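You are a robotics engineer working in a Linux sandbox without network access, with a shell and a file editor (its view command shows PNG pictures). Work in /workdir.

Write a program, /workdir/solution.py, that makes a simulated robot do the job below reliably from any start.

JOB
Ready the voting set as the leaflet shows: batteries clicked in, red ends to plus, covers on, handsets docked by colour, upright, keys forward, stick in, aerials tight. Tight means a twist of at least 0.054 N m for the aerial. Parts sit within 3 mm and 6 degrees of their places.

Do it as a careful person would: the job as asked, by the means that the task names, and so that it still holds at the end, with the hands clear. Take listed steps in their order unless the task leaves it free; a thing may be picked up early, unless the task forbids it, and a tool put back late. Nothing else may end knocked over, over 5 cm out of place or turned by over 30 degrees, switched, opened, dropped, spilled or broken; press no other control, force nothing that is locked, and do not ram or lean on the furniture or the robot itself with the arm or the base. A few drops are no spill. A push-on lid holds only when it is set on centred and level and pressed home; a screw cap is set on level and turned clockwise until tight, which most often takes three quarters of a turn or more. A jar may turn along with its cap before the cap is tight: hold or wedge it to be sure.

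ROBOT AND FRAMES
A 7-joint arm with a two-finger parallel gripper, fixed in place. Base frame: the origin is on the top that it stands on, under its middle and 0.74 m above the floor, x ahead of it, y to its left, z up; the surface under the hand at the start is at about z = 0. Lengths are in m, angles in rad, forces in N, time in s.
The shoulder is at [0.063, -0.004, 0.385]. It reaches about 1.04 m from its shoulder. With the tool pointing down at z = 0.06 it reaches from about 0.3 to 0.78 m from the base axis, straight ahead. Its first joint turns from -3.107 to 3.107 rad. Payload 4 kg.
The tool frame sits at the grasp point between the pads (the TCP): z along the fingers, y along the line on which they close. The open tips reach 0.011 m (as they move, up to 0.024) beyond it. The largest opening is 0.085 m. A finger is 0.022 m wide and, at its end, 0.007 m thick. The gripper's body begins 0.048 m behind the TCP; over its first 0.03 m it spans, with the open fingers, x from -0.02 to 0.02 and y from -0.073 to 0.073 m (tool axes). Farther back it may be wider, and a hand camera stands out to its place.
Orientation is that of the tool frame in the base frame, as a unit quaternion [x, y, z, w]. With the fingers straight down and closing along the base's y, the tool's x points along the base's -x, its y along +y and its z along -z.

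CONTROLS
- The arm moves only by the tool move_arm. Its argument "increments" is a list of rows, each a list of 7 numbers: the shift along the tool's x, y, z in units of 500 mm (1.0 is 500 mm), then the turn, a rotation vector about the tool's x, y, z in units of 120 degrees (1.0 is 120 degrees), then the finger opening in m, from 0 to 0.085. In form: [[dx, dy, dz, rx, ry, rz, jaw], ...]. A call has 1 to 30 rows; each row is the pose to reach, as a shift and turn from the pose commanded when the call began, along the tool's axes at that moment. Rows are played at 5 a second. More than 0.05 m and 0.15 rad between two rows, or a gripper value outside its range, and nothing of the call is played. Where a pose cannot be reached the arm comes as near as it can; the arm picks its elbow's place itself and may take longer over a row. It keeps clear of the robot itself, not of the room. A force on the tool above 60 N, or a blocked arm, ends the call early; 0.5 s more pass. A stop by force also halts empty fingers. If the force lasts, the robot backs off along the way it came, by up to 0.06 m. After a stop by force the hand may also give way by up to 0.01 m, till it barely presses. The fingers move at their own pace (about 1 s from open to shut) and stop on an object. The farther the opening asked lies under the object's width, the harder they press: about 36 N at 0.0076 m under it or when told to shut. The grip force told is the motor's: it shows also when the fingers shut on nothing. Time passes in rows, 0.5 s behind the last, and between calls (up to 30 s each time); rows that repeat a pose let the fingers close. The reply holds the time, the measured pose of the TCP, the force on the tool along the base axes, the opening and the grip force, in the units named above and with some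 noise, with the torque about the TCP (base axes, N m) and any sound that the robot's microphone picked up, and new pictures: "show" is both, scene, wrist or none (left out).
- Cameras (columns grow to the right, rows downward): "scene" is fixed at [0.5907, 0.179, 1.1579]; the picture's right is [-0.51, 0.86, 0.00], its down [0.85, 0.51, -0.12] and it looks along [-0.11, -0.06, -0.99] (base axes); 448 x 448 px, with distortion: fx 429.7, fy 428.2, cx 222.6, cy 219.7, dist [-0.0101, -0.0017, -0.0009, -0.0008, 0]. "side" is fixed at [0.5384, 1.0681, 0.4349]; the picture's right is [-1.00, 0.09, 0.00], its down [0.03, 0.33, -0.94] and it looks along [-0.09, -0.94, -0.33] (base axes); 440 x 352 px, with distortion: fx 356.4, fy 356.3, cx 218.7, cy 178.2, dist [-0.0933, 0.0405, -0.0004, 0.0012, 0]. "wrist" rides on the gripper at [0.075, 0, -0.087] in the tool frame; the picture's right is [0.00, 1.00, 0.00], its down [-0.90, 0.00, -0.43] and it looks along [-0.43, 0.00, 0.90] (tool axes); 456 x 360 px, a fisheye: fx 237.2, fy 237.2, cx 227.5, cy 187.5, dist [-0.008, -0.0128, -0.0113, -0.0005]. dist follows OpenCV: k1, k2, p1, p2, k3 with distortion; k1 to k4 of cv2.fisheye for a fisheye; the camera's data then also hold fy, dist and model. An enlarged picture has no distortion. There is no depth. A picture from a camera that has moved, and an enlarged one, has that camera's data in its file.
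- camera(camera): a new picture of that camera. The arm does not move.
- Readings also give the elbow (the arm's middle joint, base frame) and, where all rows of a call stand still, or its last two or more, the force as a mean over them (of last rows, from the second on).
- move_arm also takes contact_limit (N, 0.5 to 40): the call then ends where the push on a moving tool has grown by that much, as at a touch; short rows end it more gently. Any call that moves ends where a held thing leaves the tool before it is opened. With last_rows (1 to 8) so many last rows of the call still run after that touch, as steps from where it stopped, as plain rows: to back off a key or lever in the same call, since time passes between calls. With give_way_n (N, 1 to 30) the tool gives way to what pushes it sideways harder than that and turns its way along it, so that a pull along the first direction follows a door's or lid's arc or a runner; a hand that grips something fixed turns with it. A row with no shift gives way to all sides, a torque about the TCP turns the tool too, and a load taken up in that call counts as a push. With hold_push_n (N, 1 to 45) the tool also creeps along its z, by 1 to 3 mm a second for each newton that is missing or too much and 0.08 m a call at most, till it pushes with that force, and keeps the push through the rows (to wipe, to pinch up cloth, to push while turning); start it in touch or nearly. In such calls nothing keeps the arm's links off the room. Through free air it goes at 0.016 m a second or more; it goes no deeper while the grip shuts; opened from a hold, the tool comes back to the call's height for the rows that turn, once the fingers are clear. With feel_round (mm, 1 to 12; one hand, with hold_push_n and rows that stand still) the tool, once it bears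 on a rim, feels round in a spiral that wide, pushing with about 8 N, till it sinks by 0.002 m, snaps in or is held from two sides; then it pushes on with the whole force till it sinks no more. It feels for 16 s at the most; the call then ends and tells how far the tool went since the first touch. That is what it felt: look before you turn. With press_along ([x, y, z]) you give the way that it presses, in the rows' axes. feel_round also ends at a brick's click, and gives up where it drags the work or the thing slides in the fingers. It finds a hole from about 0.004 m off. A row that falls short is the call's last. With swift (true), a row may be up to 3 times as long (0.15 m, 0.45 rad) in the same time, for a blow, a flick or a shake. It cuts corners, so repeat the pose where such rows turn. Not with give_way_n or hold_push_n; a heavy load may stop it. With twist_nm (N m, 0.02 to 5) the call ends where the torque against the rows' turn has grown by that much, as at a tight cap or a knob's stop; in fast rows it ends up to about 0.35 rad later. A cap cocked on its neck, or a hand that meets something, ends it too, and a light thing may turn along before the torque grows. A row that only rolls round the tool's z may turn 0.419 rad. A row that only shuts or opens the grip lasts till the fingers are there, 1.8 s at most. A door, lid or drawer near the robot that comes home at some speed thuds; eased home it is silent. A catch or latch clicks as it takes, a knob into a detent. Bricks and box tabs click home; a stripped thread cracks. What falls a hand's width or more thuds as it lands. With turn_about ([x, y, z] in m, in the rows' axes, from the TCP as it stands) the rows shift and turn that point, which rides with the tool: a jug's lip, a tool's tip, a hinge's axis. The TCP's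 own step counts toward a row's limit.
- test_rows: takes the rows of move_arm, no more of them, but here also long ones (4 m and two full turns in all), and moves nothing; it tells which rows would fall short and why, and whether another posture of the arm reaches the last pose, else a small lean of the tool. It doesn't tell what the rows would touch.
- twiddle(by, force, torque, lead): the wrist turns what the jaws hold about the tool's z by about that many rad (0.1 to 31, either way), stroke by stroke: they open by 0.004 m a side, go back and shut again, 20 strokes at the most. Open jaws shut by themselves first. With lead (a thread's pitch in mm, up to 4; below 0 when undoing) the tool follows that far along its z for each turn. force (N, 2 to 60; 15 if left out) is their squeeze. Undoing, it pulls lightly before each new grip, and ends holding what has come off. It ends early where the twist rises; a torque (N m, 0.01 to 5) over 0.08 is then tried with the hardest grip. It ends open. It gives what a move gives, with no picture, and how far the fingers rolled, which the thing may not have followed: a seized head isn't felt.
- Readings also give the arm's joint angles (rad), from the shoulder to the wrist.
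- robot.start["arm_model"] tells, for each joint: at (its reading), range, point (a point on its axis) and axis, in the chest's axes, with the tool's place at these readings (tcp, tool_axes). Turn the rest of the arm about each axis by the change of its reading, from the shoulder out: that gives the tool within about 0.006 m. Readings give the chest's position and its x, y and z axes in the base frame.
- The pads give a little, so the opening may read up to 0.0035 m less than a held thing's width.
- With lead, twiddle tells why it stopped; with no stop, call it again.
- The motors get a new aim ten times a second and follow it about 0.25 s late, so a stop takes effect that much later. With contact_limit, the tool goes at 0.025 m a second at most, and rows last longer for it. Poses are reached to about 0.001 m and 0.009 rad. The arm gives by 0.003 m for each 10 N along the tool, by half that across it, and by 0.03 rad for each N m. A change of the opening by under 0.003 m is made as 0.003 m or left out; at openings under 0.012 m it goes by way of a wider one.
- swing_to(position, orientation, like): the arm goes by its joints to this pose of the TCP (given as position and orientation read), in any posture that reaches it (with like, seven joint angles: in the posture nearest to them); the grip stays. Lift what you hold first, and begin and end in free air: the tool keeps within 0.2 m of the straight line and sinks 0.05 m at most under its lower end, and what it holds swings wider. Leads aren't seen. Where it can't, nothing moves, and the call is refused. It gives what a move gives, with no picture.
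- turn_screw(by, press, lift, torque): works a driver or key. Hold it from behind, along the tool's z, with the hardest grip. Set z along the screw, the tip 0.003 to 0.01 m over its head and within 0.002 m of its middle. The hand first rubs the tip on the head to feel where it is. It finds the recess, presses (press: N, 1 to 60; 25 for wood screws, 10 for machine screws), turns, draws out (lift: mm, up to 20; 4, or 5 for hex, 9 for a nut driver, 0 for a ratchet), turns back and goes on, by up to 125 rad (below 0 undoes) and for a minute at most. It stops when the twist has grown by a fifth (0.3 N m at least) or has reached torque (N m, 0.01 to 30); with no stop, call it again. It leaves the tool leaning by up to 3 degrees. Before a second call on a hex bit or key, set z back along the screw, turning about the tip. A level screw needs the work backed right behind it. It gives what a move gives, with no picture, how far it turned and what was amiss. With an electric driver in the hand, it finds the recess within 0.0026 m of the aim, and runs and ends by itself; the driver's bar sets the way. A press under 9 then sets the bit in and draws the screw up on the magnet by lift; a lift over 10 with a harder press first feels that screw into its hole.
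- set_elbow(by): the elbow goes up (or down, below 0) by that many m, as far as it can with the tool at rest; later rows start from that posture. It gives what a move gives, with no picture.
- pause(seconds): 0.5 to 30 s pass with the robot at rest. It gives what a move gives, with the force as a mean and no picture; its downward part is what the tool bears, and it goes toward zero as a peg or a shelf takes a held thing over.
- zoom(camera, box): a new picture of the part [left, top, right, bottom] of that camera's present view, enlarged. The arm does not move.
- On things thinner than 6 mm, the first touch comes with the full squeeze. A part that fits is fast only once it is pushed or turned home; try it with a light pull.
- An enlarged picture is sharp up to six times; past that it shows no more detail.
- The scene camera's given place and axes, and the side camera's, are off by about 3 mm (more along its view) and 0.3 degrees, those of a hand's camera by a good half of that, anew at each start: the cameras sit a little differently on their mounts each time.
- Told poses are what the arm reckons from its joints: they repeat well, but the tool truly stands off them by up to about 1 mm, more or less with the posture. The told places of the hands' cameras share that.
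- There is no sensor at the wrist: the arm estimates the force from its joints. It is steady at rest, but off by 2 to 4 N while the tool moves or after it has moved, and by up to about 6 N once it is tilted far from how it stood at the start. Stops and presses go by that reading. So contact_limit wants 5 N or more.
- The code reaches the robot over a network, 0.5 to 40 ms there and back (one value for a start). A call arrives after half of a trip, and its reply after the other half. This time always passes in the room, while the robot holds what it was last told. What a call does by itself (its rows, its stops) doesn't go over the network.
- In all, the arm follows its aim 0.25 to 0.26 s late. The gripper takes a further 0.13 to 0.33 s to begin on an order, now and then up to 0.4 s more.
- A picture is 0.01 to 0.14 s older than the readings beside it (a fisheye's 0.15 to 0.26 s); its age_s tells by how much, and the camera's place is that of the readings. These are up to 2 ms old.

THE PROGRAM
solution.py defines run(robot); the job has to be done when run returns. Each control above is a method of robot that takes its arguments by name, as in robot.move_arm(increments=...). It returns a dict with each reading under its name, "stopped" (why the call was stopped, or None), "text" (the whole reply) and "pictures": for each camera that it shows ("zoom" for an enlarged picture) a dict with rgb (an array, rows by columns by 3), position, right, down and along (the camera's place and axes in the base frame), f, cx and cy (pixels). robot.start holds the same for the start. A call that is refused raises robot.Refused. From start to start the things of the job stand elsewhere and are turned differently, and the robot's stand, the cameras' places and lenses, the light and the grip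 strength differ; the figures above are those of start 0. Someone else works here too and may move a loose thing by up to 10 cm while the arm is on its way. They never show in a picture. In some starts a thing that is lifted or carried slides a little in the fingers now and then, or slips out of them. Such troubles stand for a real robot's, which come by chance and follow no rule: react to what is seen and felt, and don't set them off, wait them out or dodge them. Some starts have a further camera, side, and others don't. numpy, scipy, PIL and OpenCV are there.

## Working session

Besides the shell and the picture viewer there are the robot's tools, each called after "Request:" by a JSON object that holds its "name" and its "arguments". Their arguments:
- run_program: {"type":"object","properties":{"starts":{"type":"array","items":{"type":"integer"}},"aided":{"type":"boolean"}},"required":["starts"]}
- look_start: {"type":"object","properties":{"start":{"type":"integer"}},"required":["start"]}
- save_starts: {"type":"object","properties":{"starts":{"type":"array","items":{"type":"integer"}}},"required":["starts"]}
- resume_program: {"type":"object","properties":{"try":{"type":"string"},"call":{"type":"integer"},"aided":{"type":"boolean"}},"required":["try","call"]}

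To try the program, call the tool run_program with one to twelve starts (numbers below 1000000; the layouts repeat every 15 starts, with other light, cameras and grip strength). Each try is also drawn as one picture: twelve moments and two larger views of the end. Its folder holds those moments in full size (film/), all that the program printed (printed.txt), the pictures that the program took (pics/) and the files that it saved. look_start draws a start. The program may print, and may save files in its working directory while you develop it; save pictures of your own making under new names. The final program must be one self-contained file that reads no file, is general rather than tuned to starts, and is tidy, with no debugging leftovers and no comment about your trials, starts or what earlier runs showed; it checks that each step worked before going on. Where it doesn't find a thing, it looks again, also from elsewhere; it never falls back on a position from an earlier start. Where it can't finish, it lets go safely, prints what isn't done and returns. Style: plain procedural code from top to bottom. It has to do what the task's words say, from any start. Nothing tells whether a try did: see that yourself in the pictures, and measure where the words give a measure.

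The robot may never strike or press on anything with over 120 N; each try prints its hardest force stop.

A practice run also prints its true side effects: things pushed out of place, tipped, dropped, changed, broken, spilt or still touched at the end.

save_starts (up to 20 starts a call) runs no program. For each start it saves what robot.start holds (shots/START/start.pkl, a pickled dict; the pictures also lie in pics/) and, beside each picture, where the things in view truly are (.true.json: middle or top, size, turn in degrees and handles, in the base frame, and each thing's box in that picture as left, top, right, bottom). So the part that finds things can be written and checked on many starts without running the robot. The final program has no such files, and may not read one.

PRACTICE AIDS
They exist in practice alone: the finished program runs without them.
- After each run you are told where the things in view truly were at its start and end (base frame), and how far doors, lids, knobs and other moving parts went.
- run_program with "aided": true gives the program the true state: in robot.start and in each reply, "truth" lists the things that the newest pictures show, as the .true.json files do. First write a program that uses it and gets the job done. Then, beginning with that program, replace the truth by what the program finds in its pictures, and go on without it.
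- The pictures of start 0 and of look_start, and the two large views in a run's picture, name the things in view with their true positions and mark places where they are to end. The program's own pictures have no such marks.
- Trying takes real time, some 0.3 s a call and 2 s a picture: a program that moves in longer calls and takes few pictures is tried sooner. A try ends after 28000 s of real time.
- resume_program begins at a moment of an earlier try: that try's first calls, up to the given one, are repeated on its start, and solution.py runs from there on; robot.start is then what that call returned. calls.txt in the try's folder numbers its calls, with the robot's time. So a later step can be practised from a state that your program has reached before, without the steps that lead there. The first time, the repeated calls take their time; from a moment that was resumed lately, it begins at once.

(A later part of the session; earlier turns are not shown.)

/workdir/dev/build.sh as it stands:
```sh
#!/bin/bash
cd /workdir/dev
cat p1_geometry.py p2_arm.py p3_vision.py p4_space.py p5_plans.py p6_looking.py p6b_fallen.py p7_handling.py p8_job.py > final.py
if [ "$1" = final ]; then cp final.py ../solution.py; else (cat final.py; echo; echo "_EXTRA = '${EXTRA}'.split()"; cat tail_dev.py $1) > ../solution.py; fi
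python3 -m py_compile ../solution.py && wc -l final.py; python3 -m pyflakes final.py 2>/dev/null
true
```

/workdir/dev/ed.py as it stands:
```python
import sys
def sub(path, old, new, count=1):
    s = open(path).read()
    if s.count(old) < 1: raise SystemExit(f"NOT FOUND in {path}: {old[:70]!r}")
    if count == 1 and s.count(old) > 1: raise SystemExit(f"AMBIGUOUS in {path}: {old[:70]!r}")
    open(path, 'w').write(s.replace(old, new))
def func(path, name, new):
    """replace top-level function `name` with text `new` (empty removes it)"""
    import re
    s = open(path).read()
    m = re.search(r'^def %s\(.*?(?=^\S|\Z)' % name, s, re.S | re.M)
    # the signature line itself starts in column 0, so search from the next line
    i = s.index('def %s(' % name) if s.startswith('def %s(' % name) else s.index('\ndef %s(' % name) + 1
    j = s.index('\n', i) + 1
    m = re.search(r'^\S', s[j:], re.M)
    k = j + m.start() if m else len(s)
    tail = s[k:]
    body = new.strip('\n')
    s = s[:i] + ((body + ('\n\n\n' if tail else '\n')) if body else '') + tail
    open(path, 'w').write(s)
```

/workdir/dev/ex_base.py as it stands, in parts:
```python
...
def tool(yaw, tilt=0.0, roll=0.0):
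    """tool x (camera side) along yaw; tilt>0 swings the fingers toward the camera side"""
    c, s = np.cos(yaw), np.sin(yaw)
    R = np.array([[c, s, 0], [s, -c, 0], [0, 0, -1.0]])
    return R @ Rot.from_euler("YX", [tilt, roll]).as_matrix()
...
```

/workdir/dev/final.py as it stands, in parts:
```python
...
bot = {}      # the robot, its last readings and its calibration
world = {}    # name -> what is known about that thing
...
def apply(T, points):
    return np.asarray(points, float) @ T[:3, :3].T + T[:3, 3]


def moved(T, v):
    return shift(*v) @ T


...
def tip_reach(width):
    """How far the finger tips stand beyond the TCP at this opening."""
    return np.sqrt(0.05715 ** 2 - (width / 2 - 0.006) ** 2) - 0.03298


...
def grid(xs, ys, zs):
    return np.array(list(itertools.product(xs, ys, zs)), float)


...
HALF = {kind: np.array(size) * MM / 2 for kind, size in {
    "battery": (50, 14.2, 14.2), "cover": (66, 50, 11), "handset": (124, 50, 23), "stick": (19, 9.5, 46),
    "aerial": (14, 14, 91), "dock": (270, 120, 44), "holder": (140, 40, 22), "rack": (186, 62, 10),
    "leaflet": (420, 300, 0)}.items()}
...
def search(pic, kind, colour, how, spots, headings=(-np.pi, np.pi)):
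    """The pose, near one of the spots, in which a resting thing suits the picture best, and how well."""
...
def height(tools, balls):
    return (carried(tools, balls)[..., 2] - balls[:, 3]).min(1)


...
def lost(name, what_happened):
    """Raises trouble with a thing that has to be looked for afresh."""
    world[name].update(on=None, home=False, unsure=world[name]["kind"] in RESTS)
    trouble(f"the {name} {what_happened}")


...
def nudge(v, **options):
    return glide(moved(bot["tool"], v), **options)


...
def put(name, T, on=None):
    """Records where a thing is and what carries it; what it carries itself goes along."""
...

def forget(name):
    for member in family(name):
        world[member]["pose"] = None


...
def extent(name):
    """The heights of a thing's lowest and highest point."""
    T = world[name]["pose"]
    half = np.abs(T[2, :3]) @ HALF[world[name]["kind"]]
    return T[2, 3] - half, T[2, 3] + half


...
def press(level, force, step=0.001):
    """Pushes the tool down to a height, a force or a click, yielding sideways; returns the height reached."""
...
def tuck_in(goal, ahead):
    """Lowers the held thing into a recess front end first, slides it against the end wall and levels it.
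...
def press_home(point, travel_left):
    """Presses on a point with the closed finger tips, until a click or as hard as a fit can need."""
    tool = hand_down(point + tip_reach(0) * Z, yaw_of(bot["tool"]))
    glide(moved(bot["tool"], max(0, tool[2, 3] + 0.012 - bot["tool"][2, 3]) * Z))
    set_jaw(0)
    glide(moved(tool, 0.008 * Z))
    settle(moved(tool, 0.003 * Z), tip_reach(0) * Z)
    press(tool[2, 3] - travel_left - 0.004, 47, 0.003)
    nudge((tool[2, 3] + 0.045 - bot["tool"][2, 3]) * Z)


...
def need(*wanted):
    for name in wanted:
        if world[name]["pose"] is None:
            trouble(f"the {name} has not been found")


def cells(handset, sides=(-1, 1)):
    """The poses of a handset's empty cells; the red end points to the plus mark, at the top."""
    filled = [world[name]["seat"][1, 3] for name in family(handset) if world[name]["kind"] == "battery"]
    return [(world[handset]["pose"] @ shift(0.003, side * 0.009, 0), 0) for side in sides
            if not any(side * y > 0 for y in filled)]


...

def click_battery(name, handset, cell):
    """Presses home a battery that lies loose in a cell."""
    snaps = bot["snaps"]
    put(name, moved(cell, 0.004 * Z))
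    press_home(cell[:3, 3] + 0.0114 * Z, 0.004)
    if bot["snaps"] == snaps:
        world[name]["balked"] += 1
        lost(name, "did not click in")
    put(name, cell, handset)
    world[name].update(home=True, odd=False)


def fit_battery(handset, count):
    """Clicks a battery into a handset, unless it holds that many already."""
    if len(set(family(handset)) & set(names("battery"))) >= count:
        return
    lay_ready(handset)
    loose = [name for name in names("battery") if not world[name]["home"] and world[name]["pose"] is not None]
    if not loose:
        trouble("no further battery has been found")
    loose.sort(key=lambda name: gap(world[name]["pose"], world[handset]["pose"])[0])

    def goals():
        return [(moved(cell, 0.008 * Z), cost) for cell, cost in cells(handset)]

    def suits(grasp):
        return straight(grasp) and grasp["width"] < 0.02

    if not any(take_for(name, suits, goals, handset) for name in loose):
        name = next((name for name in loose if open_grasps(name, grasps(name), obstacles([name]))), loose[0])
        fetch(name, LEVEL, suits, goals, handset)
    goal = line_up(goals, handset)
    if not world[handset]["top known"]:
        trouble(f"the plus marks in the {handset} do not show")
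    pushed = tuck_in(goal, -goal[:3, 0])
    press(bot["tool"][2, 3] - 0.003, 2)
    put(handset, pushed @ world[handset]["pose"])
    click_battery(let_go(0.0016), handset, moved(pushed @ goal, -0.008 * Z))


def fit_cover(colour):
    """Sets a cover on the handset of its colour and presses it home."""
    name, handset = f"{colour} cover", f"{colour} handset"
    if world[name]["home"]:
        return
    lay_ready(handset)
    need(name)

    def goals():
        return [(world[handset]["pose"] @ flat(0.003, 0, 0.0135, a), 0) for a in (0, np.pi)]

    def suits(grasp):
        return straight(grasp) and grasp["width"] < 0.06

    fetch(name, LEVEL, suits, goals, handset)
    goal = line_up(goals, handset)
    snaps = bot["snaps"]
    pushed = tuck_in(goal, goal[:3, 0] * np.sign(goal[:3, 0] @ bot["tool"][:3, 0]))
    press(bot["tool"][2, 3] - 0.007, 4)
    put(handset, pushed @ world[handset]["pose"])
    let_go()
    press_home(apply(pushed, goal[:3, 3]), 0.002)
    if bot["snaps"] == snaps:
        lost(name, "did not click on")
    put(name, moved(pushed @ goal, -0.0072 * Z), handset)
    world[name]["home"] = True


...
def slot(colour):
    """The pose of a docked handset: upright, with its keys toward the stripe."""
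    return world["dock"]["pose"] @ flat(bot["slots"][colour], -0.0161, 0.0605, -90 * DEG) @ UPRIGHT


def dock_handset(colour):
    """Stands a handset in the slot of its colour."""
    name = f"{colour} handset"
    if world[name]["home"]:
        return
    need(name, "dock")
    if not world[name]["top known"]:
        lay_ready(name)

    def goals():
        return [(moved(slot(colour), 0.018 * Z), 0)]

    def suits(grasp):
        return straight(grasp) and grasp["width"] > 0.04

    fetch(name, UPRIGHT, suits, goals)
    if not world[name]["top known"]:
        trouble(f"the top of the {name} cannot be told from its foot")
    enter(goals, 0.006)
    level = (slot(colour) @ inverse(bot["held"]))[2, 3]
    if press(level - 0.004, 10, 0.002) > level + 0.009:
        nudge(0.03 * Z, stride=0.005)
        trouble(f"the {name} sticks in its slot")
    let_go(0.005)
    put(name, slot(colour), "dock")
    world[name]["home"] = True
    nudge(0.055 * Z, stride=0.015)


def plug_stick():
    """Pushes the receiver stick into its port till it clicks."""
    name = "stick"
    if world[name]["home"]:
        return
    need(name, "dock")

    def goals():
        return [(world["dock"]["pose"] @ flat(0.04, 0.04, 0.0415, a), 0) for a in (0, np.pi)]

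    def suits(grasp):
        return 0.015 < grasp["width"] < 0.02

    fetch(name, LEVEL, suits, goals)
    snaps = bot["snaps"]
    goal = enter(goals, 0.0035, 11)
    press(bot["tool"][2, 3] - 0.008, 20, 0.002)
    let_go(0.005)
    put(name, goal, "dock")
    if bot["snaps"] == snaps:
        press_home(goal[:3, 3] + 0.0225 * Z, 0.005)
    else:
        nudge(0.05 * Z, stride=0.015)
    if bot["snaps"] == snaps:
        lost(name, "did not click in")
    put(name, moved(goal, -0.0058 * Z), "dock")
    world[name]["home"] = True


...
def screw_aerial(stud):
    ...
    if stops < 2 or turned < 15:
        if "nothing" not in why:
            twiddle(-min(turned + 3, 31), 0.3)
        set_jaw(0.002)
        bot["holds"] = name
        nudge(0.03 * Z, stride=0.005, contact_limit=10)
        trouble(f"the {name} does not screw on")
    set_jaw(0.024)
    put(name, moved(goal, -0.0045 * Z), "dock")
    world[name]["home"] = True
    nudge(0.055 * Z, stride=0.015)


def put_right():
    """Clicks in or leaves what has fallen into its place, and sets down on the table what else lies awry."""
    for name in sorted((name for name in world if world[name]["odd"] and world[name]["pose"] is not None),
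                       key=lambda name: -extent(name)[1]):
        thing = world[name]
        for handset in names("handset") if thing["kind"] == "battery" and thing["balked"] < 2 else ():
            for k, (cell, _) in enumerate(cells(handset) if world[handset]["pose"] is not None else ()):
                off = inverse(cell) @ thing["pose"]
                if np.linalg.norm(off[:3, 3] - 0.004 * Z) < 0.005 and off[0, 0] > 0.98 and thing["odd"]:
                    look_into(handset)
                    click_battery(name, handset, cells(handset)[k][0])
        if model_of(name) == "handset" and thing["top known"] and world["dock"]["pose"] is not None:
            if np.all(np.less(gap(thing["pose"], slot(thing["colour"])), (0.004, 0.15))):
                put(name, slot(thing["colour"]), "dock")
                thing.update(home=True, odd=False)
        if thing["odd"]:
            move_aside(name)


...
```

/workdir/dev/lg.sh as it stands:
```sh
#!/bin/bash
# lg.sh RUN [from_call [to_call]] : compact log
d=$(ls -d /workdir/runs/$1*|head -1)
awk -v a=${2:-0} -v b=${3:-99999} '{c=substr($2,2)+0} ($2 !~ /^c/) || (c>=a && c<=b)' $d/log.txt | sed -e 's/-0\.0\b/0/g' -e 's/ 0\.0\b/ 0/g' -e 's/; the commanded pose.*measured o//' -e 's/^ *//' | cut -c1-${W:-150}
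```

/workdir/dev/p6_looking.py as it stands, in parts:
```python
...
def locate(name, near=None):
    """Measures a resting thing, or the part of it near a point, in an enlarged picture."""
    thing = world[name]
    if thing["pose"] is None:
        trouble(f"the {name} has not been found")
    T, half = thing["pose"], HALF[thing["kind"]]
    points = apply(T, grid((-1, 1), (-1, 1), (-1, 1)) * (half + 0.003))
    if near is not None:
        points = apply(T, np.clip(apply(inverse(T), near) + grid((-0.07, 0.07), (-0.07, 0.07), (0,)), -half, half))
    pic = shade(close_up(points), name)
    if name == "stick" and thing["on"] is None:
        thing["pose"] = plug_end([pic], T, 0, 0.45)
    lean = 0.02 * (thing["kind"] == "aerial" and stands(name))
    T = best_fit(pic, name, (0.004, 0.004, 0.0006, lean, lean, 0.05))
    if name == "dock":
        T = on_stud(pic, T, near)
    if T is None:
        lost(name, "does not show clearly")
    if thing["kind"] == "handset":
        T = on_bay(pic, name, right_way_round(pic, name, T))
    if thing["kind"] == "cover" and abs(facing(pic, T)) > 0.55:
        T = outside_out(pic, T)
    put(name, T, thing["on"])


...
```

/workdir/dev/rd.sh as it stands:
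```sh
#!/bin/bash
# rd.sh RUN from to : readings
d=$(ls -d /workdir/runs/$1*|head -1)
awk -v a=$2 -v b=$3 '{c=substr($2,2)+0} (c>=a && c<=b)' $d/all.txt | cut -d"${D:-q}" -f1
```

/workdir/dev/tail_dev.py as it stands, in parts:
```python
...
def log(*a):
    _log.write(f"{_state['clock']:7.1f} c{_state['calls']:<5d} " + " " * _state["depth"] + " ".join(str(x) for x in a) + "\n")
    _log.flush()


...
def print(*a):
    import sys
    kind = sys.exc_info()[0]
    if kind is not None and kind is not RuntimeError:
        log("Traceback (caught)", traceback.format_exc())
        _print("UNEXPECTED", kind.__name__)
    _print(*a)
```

```bash
cd /workdir/dev; W=170 ./lg.sh 046_start102 232 620 | grep -v -E "low way|followed|top lead|moved" | grep -E "trouble|fallen|examine|overview|take |snap|press_home|move_aside" | cut -c1-150
```

```text
310.9 c248   press_home [0.4034, 0.4351, 0.028] 0.0040
328.2 c269   trouble the battery 1 did not click in
333.1 c276    fallen f022 battery 1 [410.0 440.5 16.0 -55.8 92.2 -91.2] yaw -120 tilt 92 truth None 1.0s
333.1 c276    overview f023
333.1 c276    examine battery 1
351.2 c284     fallen f024 battery 1 [410.5 435.0 17.6 -47.2 92.7 -85.1] yaw -120 tilt 91 truth None 1.4s
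351.2 c284    examine battery 2
364.9 c290     fallen f025 battery 2 [402.1 275.3 15.4 16.8 -120.2 -119.3] yaw -165 tilt 91 truth None 1.3s
364.9 c290    examine battery 3
378.4 c296     fallen f026 battery 3 [419.6 429.9 15.0 50.5 -92.7 -92.7] yaw -123 tilt 90 truth None 1.4s
378.4 c296    examine battery 6
392.0 c302     fallen f027 battery 6 [401.8 287.4 15.0 -15.8 119.2 -119.2] yaw -165 tilt 90 truth None 1.5s
399.1 c307   press_home [0.407, 0.4413, 0.0265] 0.0040
409.5 c318     !!  ['heard: snap'] z 43.4 F [0.7, 1.4, 5.7] w 0
411.1 c320   take battery 4 fn
411.1 c320   take battery 5 fn
411.1 c320   take battery 4 fn
411.1 c320   move_aside battery 4 list
411.1 c320    take battery 4 fn
446.4 c348   take battery 4 fn
488.3 c382   trouble the battery 4 does not go in
502.4 c394    trouble the battery 4 did not come to rest as planned
511.9 c401    fallen f035 battery 2 [402.1 292.6 15.1 -24.9 177.6 -5.2] yaw -164 tilt 177 truth None 0.8s
511.9 c401    fallen f036 battery 3 [516.8 395.6 6.9 -0.2 -127.2 127.2] yaw 180 tilt 90 truth None 0.8s
511.9 c401    fallen f037 battery 4 [425.2 432.4 22.2 -56.7 85.9 -97.5] yaw -120 tilt 87 truth None 0.7s
511.9 c401    fallen f038 battery 6 [407.1 276.0 15.3 -15.6 122.6 -118.3] yaw -166 tilt 92 truth None 0.7s
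511.9 c401    overview f039
511.9 c401    examine battery 2
530.9 c408     fallen f040 battery 2 [394.8 289.7 15.0 24.5 -178.3 0] yaw -164 tilt 180 truth None 1.2s
530.9 c408    examine battery 3
544.6 c414     fallen f041 battery 3 [510.4 392.2 7.1 -2.0 100.6 -146.4] yaw -177 tilt 69 truth None 1.2s
544.6 c414    examine battery 4
556.9 c420     fallen f042 battery 4 [416.1 429.6 18.7 88.7 -156.6 0] yaw -121 tilt 180 truth None 1.2s
556.9 c420    examine battery 6
570.2 c426     fallen f043 battery 6 [401.5 273.4 15.0 -15.2 119.6 -119.6] yaw -165 tilt 90 truth None 1.2s
576.9 c431   press_home [0.4223, 0.4324, 0.0278] 0.0040
587.0 c442   trouble the battery 4 did not click in
591.8 c449    fallen f045 battery 2 [402.3 292.6 15.6 24.4 -177.6 7.5] yaw -164 tilt 175 truth None 0.8s
591.8 c449    fallen f046 battery 3 [516.9 395.8 6.9 -0.2 132.1 -122.3] yaw -180 tilt 94 truth None 0.9s
591.8 c449    fallen f047 battery 4 [425.3 432.4 24.2 -55.1 89.4 -93.4] yaw -120 tilt 89 truth None 0.8s
591.8 c449    fallen f048 battery 6 [406.9 275.7 15.0 -14.7 119.8 -119.8] yaw -166 tilt 90 truth None 0.9s
591.8 c449    overview f049
591.8 c449    examine battery 2
611.7 c456     fallen f050 battery 2 [394.6 289.4 15.0 24.9 -178.3 0] yaw -164 tilt 180 truth None 1.3s
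611.7 c456    examine battery 3
625.5 c462     fallen f051 battery 3 [510.3 392.0 7.1 -0.9 97.5 -149.4] yaw -178 tilt 66 truth None 1.3s
625.5 c462    examine battery 4
638.0 c468     fallen f052 battery 4 [416.1 429.7 19.9 88.1 -156.0 -2.3] yaw -121 tilt 178 truth None 1.4s
638.0 c468    examine battery 6
651.5 c474     fallen f053 battery 6 [401.1 273.3 15.0 -14.9 119.7 -119.7] yaw -166 tilt 90 truth None 1.4s
658.7 c479   press_home [0.4226, 0.4326, 0.0278] 0.0040
669.0 c490   trouble the battery 4 did not click in
673.9 c497    fallen f055 battery 2 [406.9 276.2 16.1 -17.9 119.4 -122.6] yaw -166 tilt 89 truth None 0.8s
673.9 c497    fallen f056 battery 3 [516.6 395.8 7.5 0.8 -129.6 122.6] yaw 179 tilt 93 truth None 0.8s
673.9 c497    fallen f057 battery 4 [425.2 432.4 22.6 -56.7 85.7 -96.7] yaw -120 tilt 87 truth None 0.8s
673.9 c497    fallen f058 battery 6 [402.7 293.6 18.0 -20.8 105.2 -137.4] yaw -167 tilt 76 truth None 0.9s
673.9 c497    overview f059
673.9 c497    examine battery 2
693.9 c504     fallen f060 battery 2 [398.8 272.6 15.2 -15.6 120.8 -117.0] yaw -165 tilt 92 truth None 1.3s
693.9 c504    examine battery 3
708.0 c510     fallen f061 battery 3 [508.7 391.7 7.5 0.8 128.5 -123.6] yaw -179 tilt 92 truth None 1.6s
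708.0 c510    examine battery 4
720.5 c516     fallen f062 battery 4 [416.0 429.7 20.0 -88.9 156.5 0] yaw -121 tilt 180 truth None 1.3s
720.5 c516    examine battery 6
733.9 c522     fallen f063 battery 6 [397.5 290.4 15.0 -15.1 119.6 -119.6] yaw -166 tilt 90 truth None 1.4s
733.9 c522   move_aside battery 4
733.9 c522    take battery 4 fn
733.9 c522    move_aside green handset
733.9 c522     take green handset fn
778.4 c552    move_aside battery 4 list 0 None
778.4 c552     take battery 4 fn
804.2 c569      trouble the battery 4 was not between the fingers
809.2 c576    fallen f066 battery 2 [407.0 276.1 15.3 -16.3 122.2 -117.9] yaw -166 tilt 92 truth None 0.9s
809.2 c576    fallen f067 battery 3 [516.8 395.6 7.1 0 -127.4 126.5] yaw 180 tilt 90 truth None 0.9s
809.2 c576    fallen f068 battery 4 [402.5 294.0 19.6 22.2 -178.2 3.4] yaw -166 tilt 178 truth None 0.9s
809.2 c576    fallen f069 battery 6 None  truth None 0.1s
809.2 c576    fallen f070 battery 6 [305.8 -380.5 15.1 -4.9 -179.7 3.7] yaw 177 tilt 178 truth None 0.9s
809.2 c576    overview f071
809.2 c576    examine battery 2
829.3 c583     fallen f072 battery 2 [398.5 272.7 15.0 -15.8 119.2 -119.2] yaw -165 tilt 90 truth None 1.5s
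829.3 c583    examine battery 3
843.5 c589     fallen f073 battery 3 [508.2 391.6 8.1 2.3 132.0 -118.4] yaw -179 tilt 96 truth None 1.4s
843.5 c589    examine battery 4
857.0 c595     fallen f074 battery 4 [395.0 289.6 15.0 25.0 -178.3 0] yaw -164 tilt 180 truth None 1.4s
857.0 c595    examine battery 6
877.7 c604     fallen f075 battery 6 [299.5 -383.3 15.0 -1.8 -126.5 126.5] yaw 178 tilt 90 truth None 1.4s
877.7 c604   move_aside battery 3
877.7 c604    take battery 3 fn
906.5 c620     trouble the battery 3 was not between the fingers
```

```bash
cd /workdir/dev; W=170 ./lg.sh 046_start102 230 903 | grep -E -A3 "press_home" | cut -c1-130 | grep -v "^--"; ./rd.sh 046_start102 255 269 | cut -c1-120;  ./rd.sh 046_start102 703 713 | cut -c1-120
```

```text
310.9 c248   press_home [0.4034, 0.4351, 0.028] 0.0040
316.4 c254    press 0.0439 47 0.0030
327.3 c268     -> 0.0507
328.2 c269   trouble the battery 1 did not click in
399.1 c307   press_home [0.407, 0.4413, 0.0265] 0.0040
406.5 c314    press 0.0424 47 0.0030
409.5 c318     !!  ['heard: snap'] z 43.4 F [0.7, 1.4, 5.7] w 0
410.2 c319     -> 0.0426
576.9 c431   press_home [0.4223, 0.4324, 0.0278] 0.0040
582.4 c436    press 0.0437 47 0.0030
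586.0 c441     -> 0.0434
587.0 c442   trouble the battery 4 did not click in
658.7 c479   press_home [0.4226, 0.4326, 0.0278] 0.0040
665.1 c485    press 0.0437 47 0.0030
668.1 c489     -> 0.0436
669.0 c490   trouble the battery 4 did not click in
1062.7 c700   press_home [0.2963, -0.3912, 0.0259] 0.0040
1070.3 c707    press 0.0417 47 0.0030
1074.0 c712     -> 0.0421
1074.9 c713   trouble the battery 6 did not click in
1142.6 c747   press_home [0.2954, -0.3894, 0.0231] 0.0040
1150.2 c754    press 0.0390 47 0.0030
1160.2 c767     -> 0.0413
1161.1 c768   trouble the battery 6 did not click in
317.1 c255 [403.2 435.2 52.2 156.4 89.1 0.4] F [0.8, -0.1, 1.3] M [-0.05, 0.12, 0.16] w 0.0 27.5 
317.8 c256 [403.5 435.0 52.1 156.4 89.1 0.7] F [0.8, 0.0, 4.9] M [-0.01, 0.12, 0.16] w 0.0 28.2 
318.6 c257 [403.7 435.0 51.9 -156.2 -89.0 -0.9] F [-0.6, -0.5, 10.0] M [0.02, 0.11, 0.14] w 0.0 27.4 
319.3 c258 [403.9 435.0 51.7 -156.1 -88.9 -1.3] F [-2.0, -1.4, 14.9] M [0.07, 0.11, 0.12] w 0.0 27.2 
320.1 c259 [404.0 435.0 51.6 -156.1 -88.9 -1.6] F [-1.3, -1.3, 17.7] M [0.07, 0.11, 0.12] w 0.0 27.7 
320.8 c260 [404.1 435.0 51.5 -156.0 -88.9 -2.0] F [-0.6, -1.5, 22.3] M [0.11, 0.06, 0.13] w 0.0 27.8 
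321.5 c261 [404.1 435.1 51.3 -155.9 -88.8 -2.3] F [-1.6, -2.0, 27.2] M [0.14, 0.03, 0.13] w 0.0 27.9 
322.3 c262 [404.1 435.0 51.2 -155.8 -88.7 -2.9] F [-0.3, -1.2, 30.7] M [0.17, 0.11, 0.13] w 0.0 27.6 
323.0 c263 [404.0 435.1 51.1 -155.8 -88.5 -3.2] F [-1.5, -1.9, 35.9] M [0.21, 0.05, 0.13] w 0.0 27.8 
323.7 c264 [404.1 435.1 51.0 -155.5 -88.6 -3.6] F [-1.5, -2.8, 40.7] M [0.25, 0.02, 0.14] w 0.0 25.4 
324.5 c265 [404.2 435.1 50.9 -155.4 -88.4 -3.9] F [-1.6, -1.5, 43.4] M [0.35, 0.06, 0.11] w 0.0 24.7 
325.2 c266 [404.2 435.1 50.8 -155.4 -88.5 -4.5] F [-1.9, -1.6, 48.2] M [0.37, -0.06, 0.1] w 0.0 25.4 
325.9 c267 [404.3 435.2 50.7 -155.3 -88.3 -4.5] F [-2.6, -2.4, 53.3] M [0.37, -0.17, 0.15] w 0.0 24.8 
327.3 c268 [404.7 436.4 51.8 -156.2 -89.0 -1.1] F [0.2, -0.1, 13.1] M [0.02, -0.03, 0.13] w 0.0 28.1 
328.2 c269 [403.1 433.5 88.9 156.5 88.9 0.0] F [0.3, 0.1, 0.9] M [0.02, -0.05, 0.1] w 0.0 27.5 
1066.6 c703 [295.8 -391.5 57.4 3.6 179.8 0.5] F [0.4, -0.5, 0.8] M [0.16, 0.11, 0.01] w 0.0 27.6 
1067.5 c704 [295.8 -390.6 53.9 3.6 179.4 0.4] F [-0.4, -0.3, 0.3] M [0.09, 0.08, 0.08] w 0.0 27.9 
1068.5 c705 [296.5 -392.2 53.3 3.6 179.4 0.4] F [-0.7, 2.2, 0.5] M [-0.27, -0.03, 0.06] w 0.0 28.2 
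1069.4 c706 [295.8 -390.6 52.1 -3.6 -179.5 0.4] F [1.3, 0.5, 0.8] M [-0.03, 0.23, 0.09] w 0.0 28.4 
1070.3 c707 [297.2 -392.1 52.9 -3.6 -179.5 -0.5] F [1.5, -0.4, 1.5] M [0.14, 0.18, 0.08] w 0.0 27.8 
1071.1 c708 [297.3 -392.0 49.5 -3.6 -179.5 -0.5] F [0.1, 0.1, 0.6] M [0.08, 0.04, 0.02] w 0.0 28.5 
1071.8 c709 [297.2 -391.8 47.3 -3.6 -179.5 -0.5] F [-0.5, -0.8, 0.3] M [0.22, -0.06, -0.02] w 0.0 28.4 
1072.5 c710 [297.3 -391.8 44.3 -3.6 -179.5 -0.5] F [-0.9, 0.3, 1.6] M [0.05, -0.08, 0.06] w 0.0 28.3 
1073.3 c711 [296.5 -391.5 42.3 -3.6 -179.6 -0.5] F [0.6, 0.7, 3.3] M [0.0, 0.02, 0.1] w 0.0 27.9 
1074.0 c712 [296.4 -391.9 42.1 -3.6 -179.6 -0.5] F [-0.2, 1.0, 6.2] M [-0.04, 0.0, 0.12] w 0.0 28.1 
1074.9 c713 [295.9 -391.5 93.3 -3.6 -179.6 -0.5] F [1.1, 0.3, -0.4] M [0.02, 0.17, -0.02] w 0.0 28.2 
```

```bash
cd /workdir/dev; cat > t_home.py <<'EOF'
import glob,re,collections,numpy as np
res=collections.defaultdict(list)
for p in sorted(glob.glob('/workdir/runs/04[2-6]*/log.txt')):
    L=open(p).read().split('\n')
    for i,l in enumerate(L):
        m=re.search(r'press_home \[(.*)\] ([0-9.]+)',l)
        if m:
            pt=[float(v) for v in m.group(1).split(',')]
            snap=None; z=None
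            for k in L[i+1:i+9]:
                if 'snap' in k and snap is None: snap=float(re.search(r' z ([0-9.]+)',k).group(1)); F=re.search(r'F (\[.*?\])',k).group(1)
                if re.search(r'-> 0\.[0-9]+$',k): z=float(k.split()[-1])*1000; break
            res[m.group(2)].append((p.split('/')[-2],l.split()[1],pt[2]*1000,snap,z))
for k,v in res.items():
    ok=[x for x in v if x[3] and x[4] and 'start102' not in x[0]]
    if ok: print(k,len(ok),'point',np.percentile([x[2] for x in ok],[0,5,50,95,100]).round(1),'end',np.percentile([x[4] for x in ok],[0,5,50,95,100]).round(1))
    for x in v:
        if not x[3]: print('   no snap',x)
EOF
python3 t_home.py
```

```text
0.0040 194 point [21.3 22.1 22.8 23.5 23.9] end [41.6 42.2 42.6 43.1 43.7]
   no snap ('043_start46', 'c326', 22.700000000000003, None, 39.6)
   no snap ('046_start102', 'c248', 28.0, None, 50.7)
   no snap ('046_start102', 'c431', 27.799999999999997, None, 43.4)
   no snap ('046_start102', 'c479', 27.799999999999997, None, 43.6)
   no snap ('046_start102', 'c700', 25.9, None, 42.1)
   no snap ('046_start102', 'c747', 23.099999999999998, None, 41.300000000000004)
0.0020 96 point [23.4 24.1 24.9 25.7 25.8] end [45.8 46.  46.3 46.9 47.2]
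   no snap ('044_start14', 'c777', 24.6, None, 55.5)
0.0050 2 point [86.  86.  86.4 86.8 86.8] end [104.8 104.8 105.  105.3 105.3]
   no snap ('044_start57', 'c1189', 85.7, None, 115.0)
   no snap ('044_start57', 'c1367', 86.3, None, 115.1)
```

```bash
cd /workdir/dev; grep -n "home" p*.py | grep -v press_home | cut -c1-150; for r in 101 111 105; do echo == $r; n=$(grep -n "not between" ../runs/046_start$r/log.txt | head -1 | cut -d: -f1); sed -n "$((n-8)),$((n+8))p" ../runs/046_start$r/log.txt | grep -v -E "low way|followed" | sed -e 's/^ *//' | cut -c1-150; done
```

```text
p4_space.py:172:    world[name].update(on=None, home=False, unsure=world[name]["kind"] in RESTS)
p5_plans.py:6:    """Enters a thing. It is "home" once fitted, "unsure" till it is looked for, "odd" if not flat on the table."""
p5_plans.py:7:    world[name] = {"kind": kind, "colour": colour, "pose": None, "last": None, "on": None, "home": False,
p5_plans.py:36:    is_open = thing["kind"] == "handset" and not world[f"{thing['colour']} cover"]["home"]
p6b_fallen.py:226:            home = world["holder"]["pose"] @ seat
p6b_fallen.py:227:            if np.linalg.norm((T - home)[:2, 3]) < 0.005 and abs(T[2, 2]) > 0.97:
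p6b_fallen.py:228:                put(name, flat(*T[:2, 3], home[2, 3], yaw_of(T)), "holder")
p7_handling.py:50:    world[name].update(odd=False, home=False)
p7_handling.py:227:             and (not thing["home"] or thing["kind"] == "handset" and world[name]["balked"] > 2)]
p8_job.py:50:    """Presses home a battery that lies loose in a cell."""
p8_job.py:58:    world[name].update(home=True, odd=False)
p8_job.py:66:    loose = [name for name in names("battery") if not world[name]["home"] and world[name]["pose"] is not None]
p8_job.py:90:    """Sets a cover on the handset of its colour and presses it home."""
p8_job.py:92:    if world[name]["home"]:
p8_job.py:114:    world[name]["home"] = True
p8_job.py:166:    if world[name]["home"]:
p8_job.py:188:    world[name]["home"] = True
p8_job.py:195:    if world[name]["home"]:
p8_job.py:218:    world[name]["home"] = True
p8_job.py:230:    if any(world[name]["home"] and world[name]["seat"][:2, 3] @ stud[:2] > 0 for name in names("aerial")):
p8_job.py:233:    loose = [name for name in names("aerial") if not world[name]["home"] and world[name]["pose"] is not None]
p8_job.py:263:    world[name]["home"] = True
p8_job.py:281:                thing.update(home=True, odd=False)
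== 101
73.5 c54     -> battery 4
73.5 c54    press_home [0.3996, 0.321, 0.0229] 0.0040
79.9 c61     press 0.0387 47 0.0030
82.0 c64      !!  ['heard: snap'] z 42.7 F [0.3, -1.4, 3.0] w 0.0
83.5 c66      -> 0.0422
84.4 c67    take battery 2 fn
89.4 c71     moved battery 3 [-0.2 -4.3 -0.0 0.0 0.0 -0.2]
89.4 c72     locate f007 battery 2 d [-0.0 0.4 0.0 -0.0 0.0 0.1] share 0.86 at [513.3 348.9 7.1 -0.0 0.0 135.5]
100.1 c81     trouble the battery 2 was not between the fingers
100.1 c81    survey
106.7 c88     fallen f008 battery 2 [525.0 428.4 7.0 -148.1 -96.4 3.4] yaw 66 tilt 176 truth None 0.9s
106.7 c88     fallen f009 battery 3 [554.8 476.5 7.2 -169.5 -49.2 0.7] yaw 32 tilt 176 truth None 0.8s
106.7 c88     overview f010
106.7 c88     examine battery 2
126.6 c96      fallen f011 battery 2 [527.4 425.3 7.3 149.0 98.3 -0.5] yaw 67 tilt 178 truth None 1.2s
126.6 c96     examine battery 3
139.1 c102     fallen f012 battery 3 [556.2 472.5 7.8 -92.1 -25.5 26.9] yaw 33 tilt 94 truth None 1.3s
== 111
203.6 c185   let_go 0.0016
205.5 c186    -> battery 1
205.5 c186   press_home [0.3181, 0.2669, 0.0221] 0.0040
209.9 c191    press 0.0379 47 0.0030
212.1 c194     !!  ['heard: snap'] z 42.4 F [-1.0, -1.0, 5.9] w 0.0
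213.6 c196     -> 0.0422
214.5 c197   take battery 3 fn
225.5 c202    locate f016 battery 3 d [0.7 0.3 -0.0 -0.0 0.0 0.3] share 0.89 at [668.8 266.8 7.1 -0.0 0.0 67.1]
235.1 c210    trouble the battery 3 was not between the fingers
235.1 c210   survey
244.4 c217    fallen f017 battery 3 [692.2 211.2 9.7 -65.0 -78.6 88.4] yaw 108 tilt 89 truth None 1.0s
244.4 c217    overview f018
244.4 c217    examine battery 3
262.8 c225     fallen f019 battery 3 [694.1 211.2 6.9 -59.2 -83.0 83.0] yaw 109 tilt 90 truth None 1.6s
262.8 c225   take battery 3 fn
268.7 c230    locate f020 battery 3 d [1.3 0.4 -0.2 0.0 0.0 -0.1] share 0.88 at [694.0 211.5 6.9 -0.0 0.0 108.9]
276.9 c236    -> {pitch=0.000 offset=0.000 width=0.014 opening=0.030 cost=0.001 total=0.141}
== 105
591.6 c510   press_home [0.389, 0.3265, 0.025] 0.0020
597.8 c516    press 0.0428 47 0.0030
601.4 c521     !!  ['heard: snap'] z 46.3 F [-2.5, -0.9, 20.0] w 0.0
603.0 c523     -> 0.0461
603.9 c524   take blue cover fn
603.9 c524   move_aside blue cover list
603.9 c524    take blue cover fn
610.5 c529     locate f035 blue cover d [0.4 0.4 -0.2 0.0 -0.0 -0.0] share 1.00 at [814.9 184.5 5.3 -0.0 -0.0 -168.0]
620.4 c537     trouble the blue cover was not between the fingers
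620.4 c537   survey
624.1 c540    REFUSED swing_to it found no way there; nothing moved
631.0 c547    fallen f036 blue cover [793.5 268.3 5.5 0.2 -0.2 -166.5] yaw -167 tilt 0 truth None 0.9s
631.0 c547    overview f037
631.0 c547    examine blue cover
647.9 c555     fallen f038 blue cover [794.5 270.4 6.0 1.3 -0.6 -164.5] yaw -164 tilt 1 truth None 1.2s
647.9 c555   take blue cover fn
647.9 c555   move_aside blue cover list
```

```bash
cd /workdir/dev; n=$(grep -n "take stick" ../runs/046_start104/log.txt | head -1 | cut -d: -f1); sed -n "$n,\$p" ../runs/046_start104/log.txt | grep -v -E "low way|followed|press |-> 0" | sed -e 's/^ *//' -e 's/-0\.0\b/0/g' | cut -c1-150 | head -70
```

```text
1046.2 c914   take stick fn
1053.4 c921    locate f063 stick d [2.8 3.3 -0.6 0 0.0 0.1] share 0.78 at [242.1 -259.3 34.4 0.0 0.0 -168.6]
1065.7 c928    locate f064 stick d [-0.1 2.0 0.8 0.0 0.0 0.0] share 0.88 at [242.6 -261.2 35.2 0.0 0 -168.5]
1076.3 c937    -> {pitch=-0.524 offset=0.000 width=0.019 opening=0.035 cost=2.024 total=2.206}
1076.3 c937   line_up fn dock
1080.8 c940    regard f065 stick d [-0.1 -1.5 -1.2 5.7 -0.1 -0.3] share 0.95 at [385.2 -131.8 121.7 3.0 -6.7 -134.2]
1080.8 c942    locate f066 dock d [-0.4 -2.5 -0.4 0 0.0 -0.1] share 0.93 at [382.5 -73.5 21.2 0 0.0 -134.1]
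1080.8 c942    trouble the stick cannot be brought to its place in this grip
1080.8 c942   set_down [570.0 50.0 23.0 0 0 -120.0]
1080.8 c942    line_up fn
1087.5 c946     regard f067 stick d [0.2 -0.1 -0.4 -2.5 0 -0.1] share 0.66 at [569.4 51.0 83.0 -1.7 3.0 -119.9]
1087.5 c947     -> [570.0 50.0 23.0 0 0 -120.0]
1097.4 c956    let_go
1098.7 c957     -> stick
1100.4 c958   survey
1104.2 c961    REFUSED swing_to it found no way there; nothing moved
1111.7 c968    overview f068
1111.7 c968   take stick fn
1117.9 c972    moved stick [7.8 15.7 0 0 0.0 -36.5]
1117.9 c973    trouble the stick does not show clearly
1117.9 c973    locate f069 stick d [0.2 0.5 0.0 0.0 0.0 0.5] share 0.07 at [586.2 42.1 23.0 0.0 0 -144.1]
1117.9 c973   survey
1123.6 c980    fallen f070 stick [596.6 35.3 8.0 55.4 -78.7 -109.2] yaw -125 tilt 78 truth None 0.7s
1123.6 c980    overview f071
1123.6 c980    examine stick
1141.0 c988     fallen f072 stick [588.5 39.9 5.1 77.4 47.2 47.9] yaw 62 tilt 87 truth None 1.2s
1141.0 c988   take stick fn
1141.0 c988   move_aside stick list
1141.0 c988    take stick fn
1149.2 c993     locate f073 stick d [-0.7 -0.4 -0.2 0.0 -0.3 0] share 0.90 at [588.5 39.8 4.4 80.9 46.9 46.9]
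1160.8 c1002    -> {pitch=-0.524 offset=0.000 width=0.019 opening=0.035 cost=2.143 total=2.517}
1160.8 c1002   set_down [590.0 30.0 23.0 0.0 0.0 0.0]
1160.8 c1002    line_up fn
1168.2 c1007     regard f074 stick d [-0.4 1.4 -0.1 1.1 -0.1 0.1] share 0.81 at [588.8 31.5 83.3 0.9 0.1 0.5]
1168.2 c1008     -> [590.0 30.0 23.0 0.0 0.0 0.0]
1182.6 c1024    let_go
1184.1 c1025     -> stick
1185.8 c1026    trouble the stick did not come to rest as planned
1185.8 c1026  survey
1195.1 c1033   fallen f075 stick [589.6 31.8 23.3 2.5 2.6 1.3] yaw 1 tilt 4 truth None 0.7s
1195.1 c1033   overview f076
1195.1 c1033   examine stick
1211.2 c1040    fallen f077 stick [591.2 32.0 23.1 2.5 -0.8 0.3] yaw 0 tilt 3 truth None 1.3s
1211.2 c1040  take stick fn
1215.9 c1045   locate f078 stick d [0.1 0.8 -0.6 0 0.0 0.4] share 0.76 at [591.1 30.9 22.4 0 0.0 0.6]
1225.0 c1052   -> {pitch=0.000 offset=0.000 width=0.019 opening=0.035 cost=0.005 total=0.103}
1225.0 c1052  line_up fn dock
1229.7 c1055   regard f079 stick d [-0.4 -0.1 -0.4 -0.5 0.0 0] share 0.87 at [383.0 -129.2 122.0 -0.3 -0.1 45.8]
1229.7 c1057   locate f080 dock d [0.2 1.3 0.1 0 0.0 0.1] share 0.90 at [383.4 -74.6 21.3 0 0.0 -134.0]
1229.7 c1057   -> [384.4 -131.1 62.8 0.0 0.0 46.0]
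1236.4 c1064  locate f081 dock d [-0.1 0.0 -0.1 0 0 0.0] share 0.96 at [383.4 -74.5 21.3 0 0.0 -134.0]
1236.4 c1064  feel_in [384.5 -131.1 62.8 0.0 0.0 46.0] 0.0035 3 11
1252.8 c1075   !! stopped in row 5: it sank and bears again, or is held from two sides; the commanded pose is now the measured o [] z 92.4 F [-2.0, -0
1260.0 c1084   -> True
1262.2 c1087   !!  ['heard: snap'] z 84.6 F [-3.6, 0.5, 8.9] w 0.0189
1263.6 c1089  let_go 0.0050
1265.1 c1090   -> stick
1266.4 c1091  take aerial 2 fn
1271.3 c1097   locate f082 aerial 2 d [2.0 3.3 -0.2 -1.4 1.7 0.2] share 0.64 at [193.9 -268.9 49.3 2.3 2.2 -168.4]
1282.3 c1106   -> {pitch=0.000 offset=0.000 width=0.011 opening=0.027 cost=0.212 total=0.303}
1283.3 c1108  regard f083 aerial 2 d [1.1 0.6 -0.7 1.8 -1.4 0.0] share 0.73 at [192.7 -269.6 108.7 0.4 -0.6 -168.4]
1283.3 c1108  line_up fn dock
1290.6 c1112   regard f084 aerial 2 d [-0.4 0.2 0.6 0 0.1 0] share 0.82 at [494.6 -19.5 155.6 0.1 0 -133.8]
1290.6 c1114   locate f085 dock d [-0.2 0.6 0.1 0.0 0.0 0.0] share 0.61 at [384.1 -74.8 21.4 0 0.0 -133.9]
1290.6 c1114   -> [495.5 -19.6 94.9 0 0.0 -133.9]
1298.3 c1122  locate f086 dock d [0 -0.1 -0.1 0.0 0 0] share 0.67 at [384.0 -74.7 21.3 0 0.0 -134.0]
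1298.3 c1122  feel_in [495.4 -19.6 94.8 0 0.0 -134.0] 0.0030 3 3.5000
1307.4 c1133   -> True
1372.8 c1138  !!  ['fingers rolled: 14.835'] z 135.3 F [-0.7, -0.7, 0.5] w 0.0172
1438.6 c1139  !! the twist at the wrist rose to the torque asked for ['fingers rolled: 10.105'] z 134.2 F [-0.5, -0.1, -0.6] w 0.0172
```

```bash
cd /workdir/dev; cat > e.py <<'EOF'
from ed import *
sub('p5_plans.py', '''def forget(name):''', '''def put_home(name, T, on):
    world[name].update(home=True, odd=False, unsure=False)
    put(name, T, on)


def forget(name):''')
func('p8_job.py', 'click_battery', '''
def click_battery(name, handset, cell, snaps):
    """Presses home a battery that lies in a cell. Pressed again, one that lies at full depth needs no click."""
    put(name, moved(cell, 0.004 * Z))
    top = press_home(cell[:3, 3] + 0.0114 * Z, 0.004)
    if bot["snaps"] == snaps and not (world[name]["balked"] and abs(top - cell[2, 3] - 0.0062) < 0.0015):
        world[name]["balked"] += 1
        lost(name, "did not click in")
    put_home(name, cell, handset)
''')
sub('p8_job.py', '''    pushed = tuck_in(goal, -goal[:3, 0])
''', '''    snaps = bot["snaps"]
    pushed = tuck_in(goal, -goal[:3, 0])
''')
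sub('p8_job.py', '''moved(pushed @ goal, -0.008 * Z))''', '''moved(pushed @ goal, -0.008 * Z), snaps)''')
sub('p8_job.py', '''click_battery(name, handset, cells(handset)[k][0])''', '''click_battery(name, handset, cells(handset)[k][0], bot["snaps"])''')
sub('p8_job.py', '''    put(name, moved(pushed @ goal, -0.0072 * Z), handset)
    world[name]["home"] = True
''', '''    put_home(name, moved(pushed @ goal, -0.0072 * Z), handset)
''')
sub('p8_job.py', '''    put(name, slot(colour), "dock")
    world[name]["home"] = True
''', '''    put_home(name, slot(colour), "dock")
''')
sub('p8_job.py', '''    put(name, moved(goal, -0.0058 * Z), "dock")
    world[name]["home"] = True
''', '''    put_home(name, moved(goal, -0.0058 * Z), "dock")
''')
sub('p8_job.py', '''    put(name, moved(goal, -0.0045 * Z), "dock")
    world[name]["home"] = True
''', '''    put_home(name, moved(goal, -0.0045 * Z), "dock")
''')
sub('p8_job.py', '''                put(name, slot(thing["colour"]), "dock")
                thing.update(home=True, odd=False)
''', '''                put_home(name, slot(thing["colour"]), "dock")
''')
sub('p7_handling.py', '''    """Presses on a point with the closed finger tips, until a click or as hard as a fit can need."""''',
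 '''    """Presses on a point with the closed finger tips, to a click or as hard as a fit needs; returns their height."""''')
sub('p7_handling.py', '''    press(tool[2, 3] - travel_left - 0.004, 47, 0.003)
    nudge((tool[2, 3] + 0.045 - bot["tool"][2, 3]) * Z)
''', '''    reached = press(tool[2, 3] - travel_left - 0.004, 47, 0.003)
    nudge((tool[2, 3] + 0.045 - bot["tool"][2, 3]) * Z)
    return reached - tip_reach(0)
''')
sub('p6_looking.py', '''    T, half = thing["pose"], HALF[thing["kind"]]
    points = apply(T, grid((-1, 1), (-1, 1), (-1, 1)) * (half + 0.003))
''', '''    if thing["on"] is None and not thing["odd"]:
        put(name, moved(thing["pose"], -extent(name)[0] * Z))
    T, half = thing["pose"], HALF[thing["kind"]]
    points = apply(T, grid((-1, 1), (-1, 1), (-1, 1)) * (half + 0.003))
''')
EOF
python3 e.py; ./build.sh; grep -n "^HALF" -A6 p1_geometry.py; grep -n "def tip_reach" -A4 p1_geometry.py; python3 -c "
import final as F; print(F.tip_reach(0))"; grep -h "locate f.* dock" ../runs/046*/log.txt | awk '{print $(NF-3)}' | sort -n | awk '{a[NR]=$1} END{print a[1],a[int(NR*0.05)],a[int(NR/2)],a[int(NR*0.95)],a[NR]}';  grep -h "locate f.* handset" ../runs/046_start10[013-9]/log.txt | awk '{print $(NF-3)}' | sort -n | awk '$1<16{a[++n]=$1} END{print a[1],a[int(n*0.05)],a[int(n/2)],a[int(n*0.95)],a[n]}'
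```

```text
2518 final.py
159:HALF = {kind: np.array(size) * MM / 2 for kind, size in {
160-    "battery": (50, 14.2, 14.2), "cover": (66, 50, 11), "handset": (124, 50, 23), "stick": (19, 9.5, 46),
161-    "aerial": (14, 14, 91), "dock": (270, 120, 44), "holder": (140, 40, 22), "rack": (186, 62, 10),
162-    "leaflet": (420, 300, 0)}.items()}
163-SHEET = shift(0, 0.0755, 0.134) @ turn(X, 60 * DEG)
164-SHAPES = {
165-    "battery": [rod(0, [(-24.2, 14.2), (23.2, 14.2)], 0.5)],
109:def tip_reach(width):
110-    """How far the finger tips stand beyond the TCP at this opening."""
111-    return np.sqrt(0.05715 ** 2 - (width / 2 - 0.006) ** 2) - 0.03298
112-
113-
0.02385416666055727
21.1 21.4 22.3 23.1 23.3
9.6 10.2 11.5 12.1 12.3
```

```bash
cd /workdir/dev; cat > e.py <<'EOF'
from ed import *
func('p8_job.py', 'click_battery', '''
def click_battery(name, handset, cell, snaps):
    """Presses home a battery in a cell. One that was found lying there needs no click if it sits at full depth."""
    put(name, moved(cell, 0.004 * Z))
    top = press_home(cell[:3, 3] + 0.0114 * Z, 0.004)
    if bot["snaps"] == snaps and not (world[name]["odd"] and 0.0165 < top < 0.0192):
        world[name]["balked"] += 1
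        lost(name, "did not click in")
    put_home(name, cell, handset)
''')
EOF
python3 e.py; ./build.sh; awk 'length>120' final.py
```

```text
2518 final.py
```

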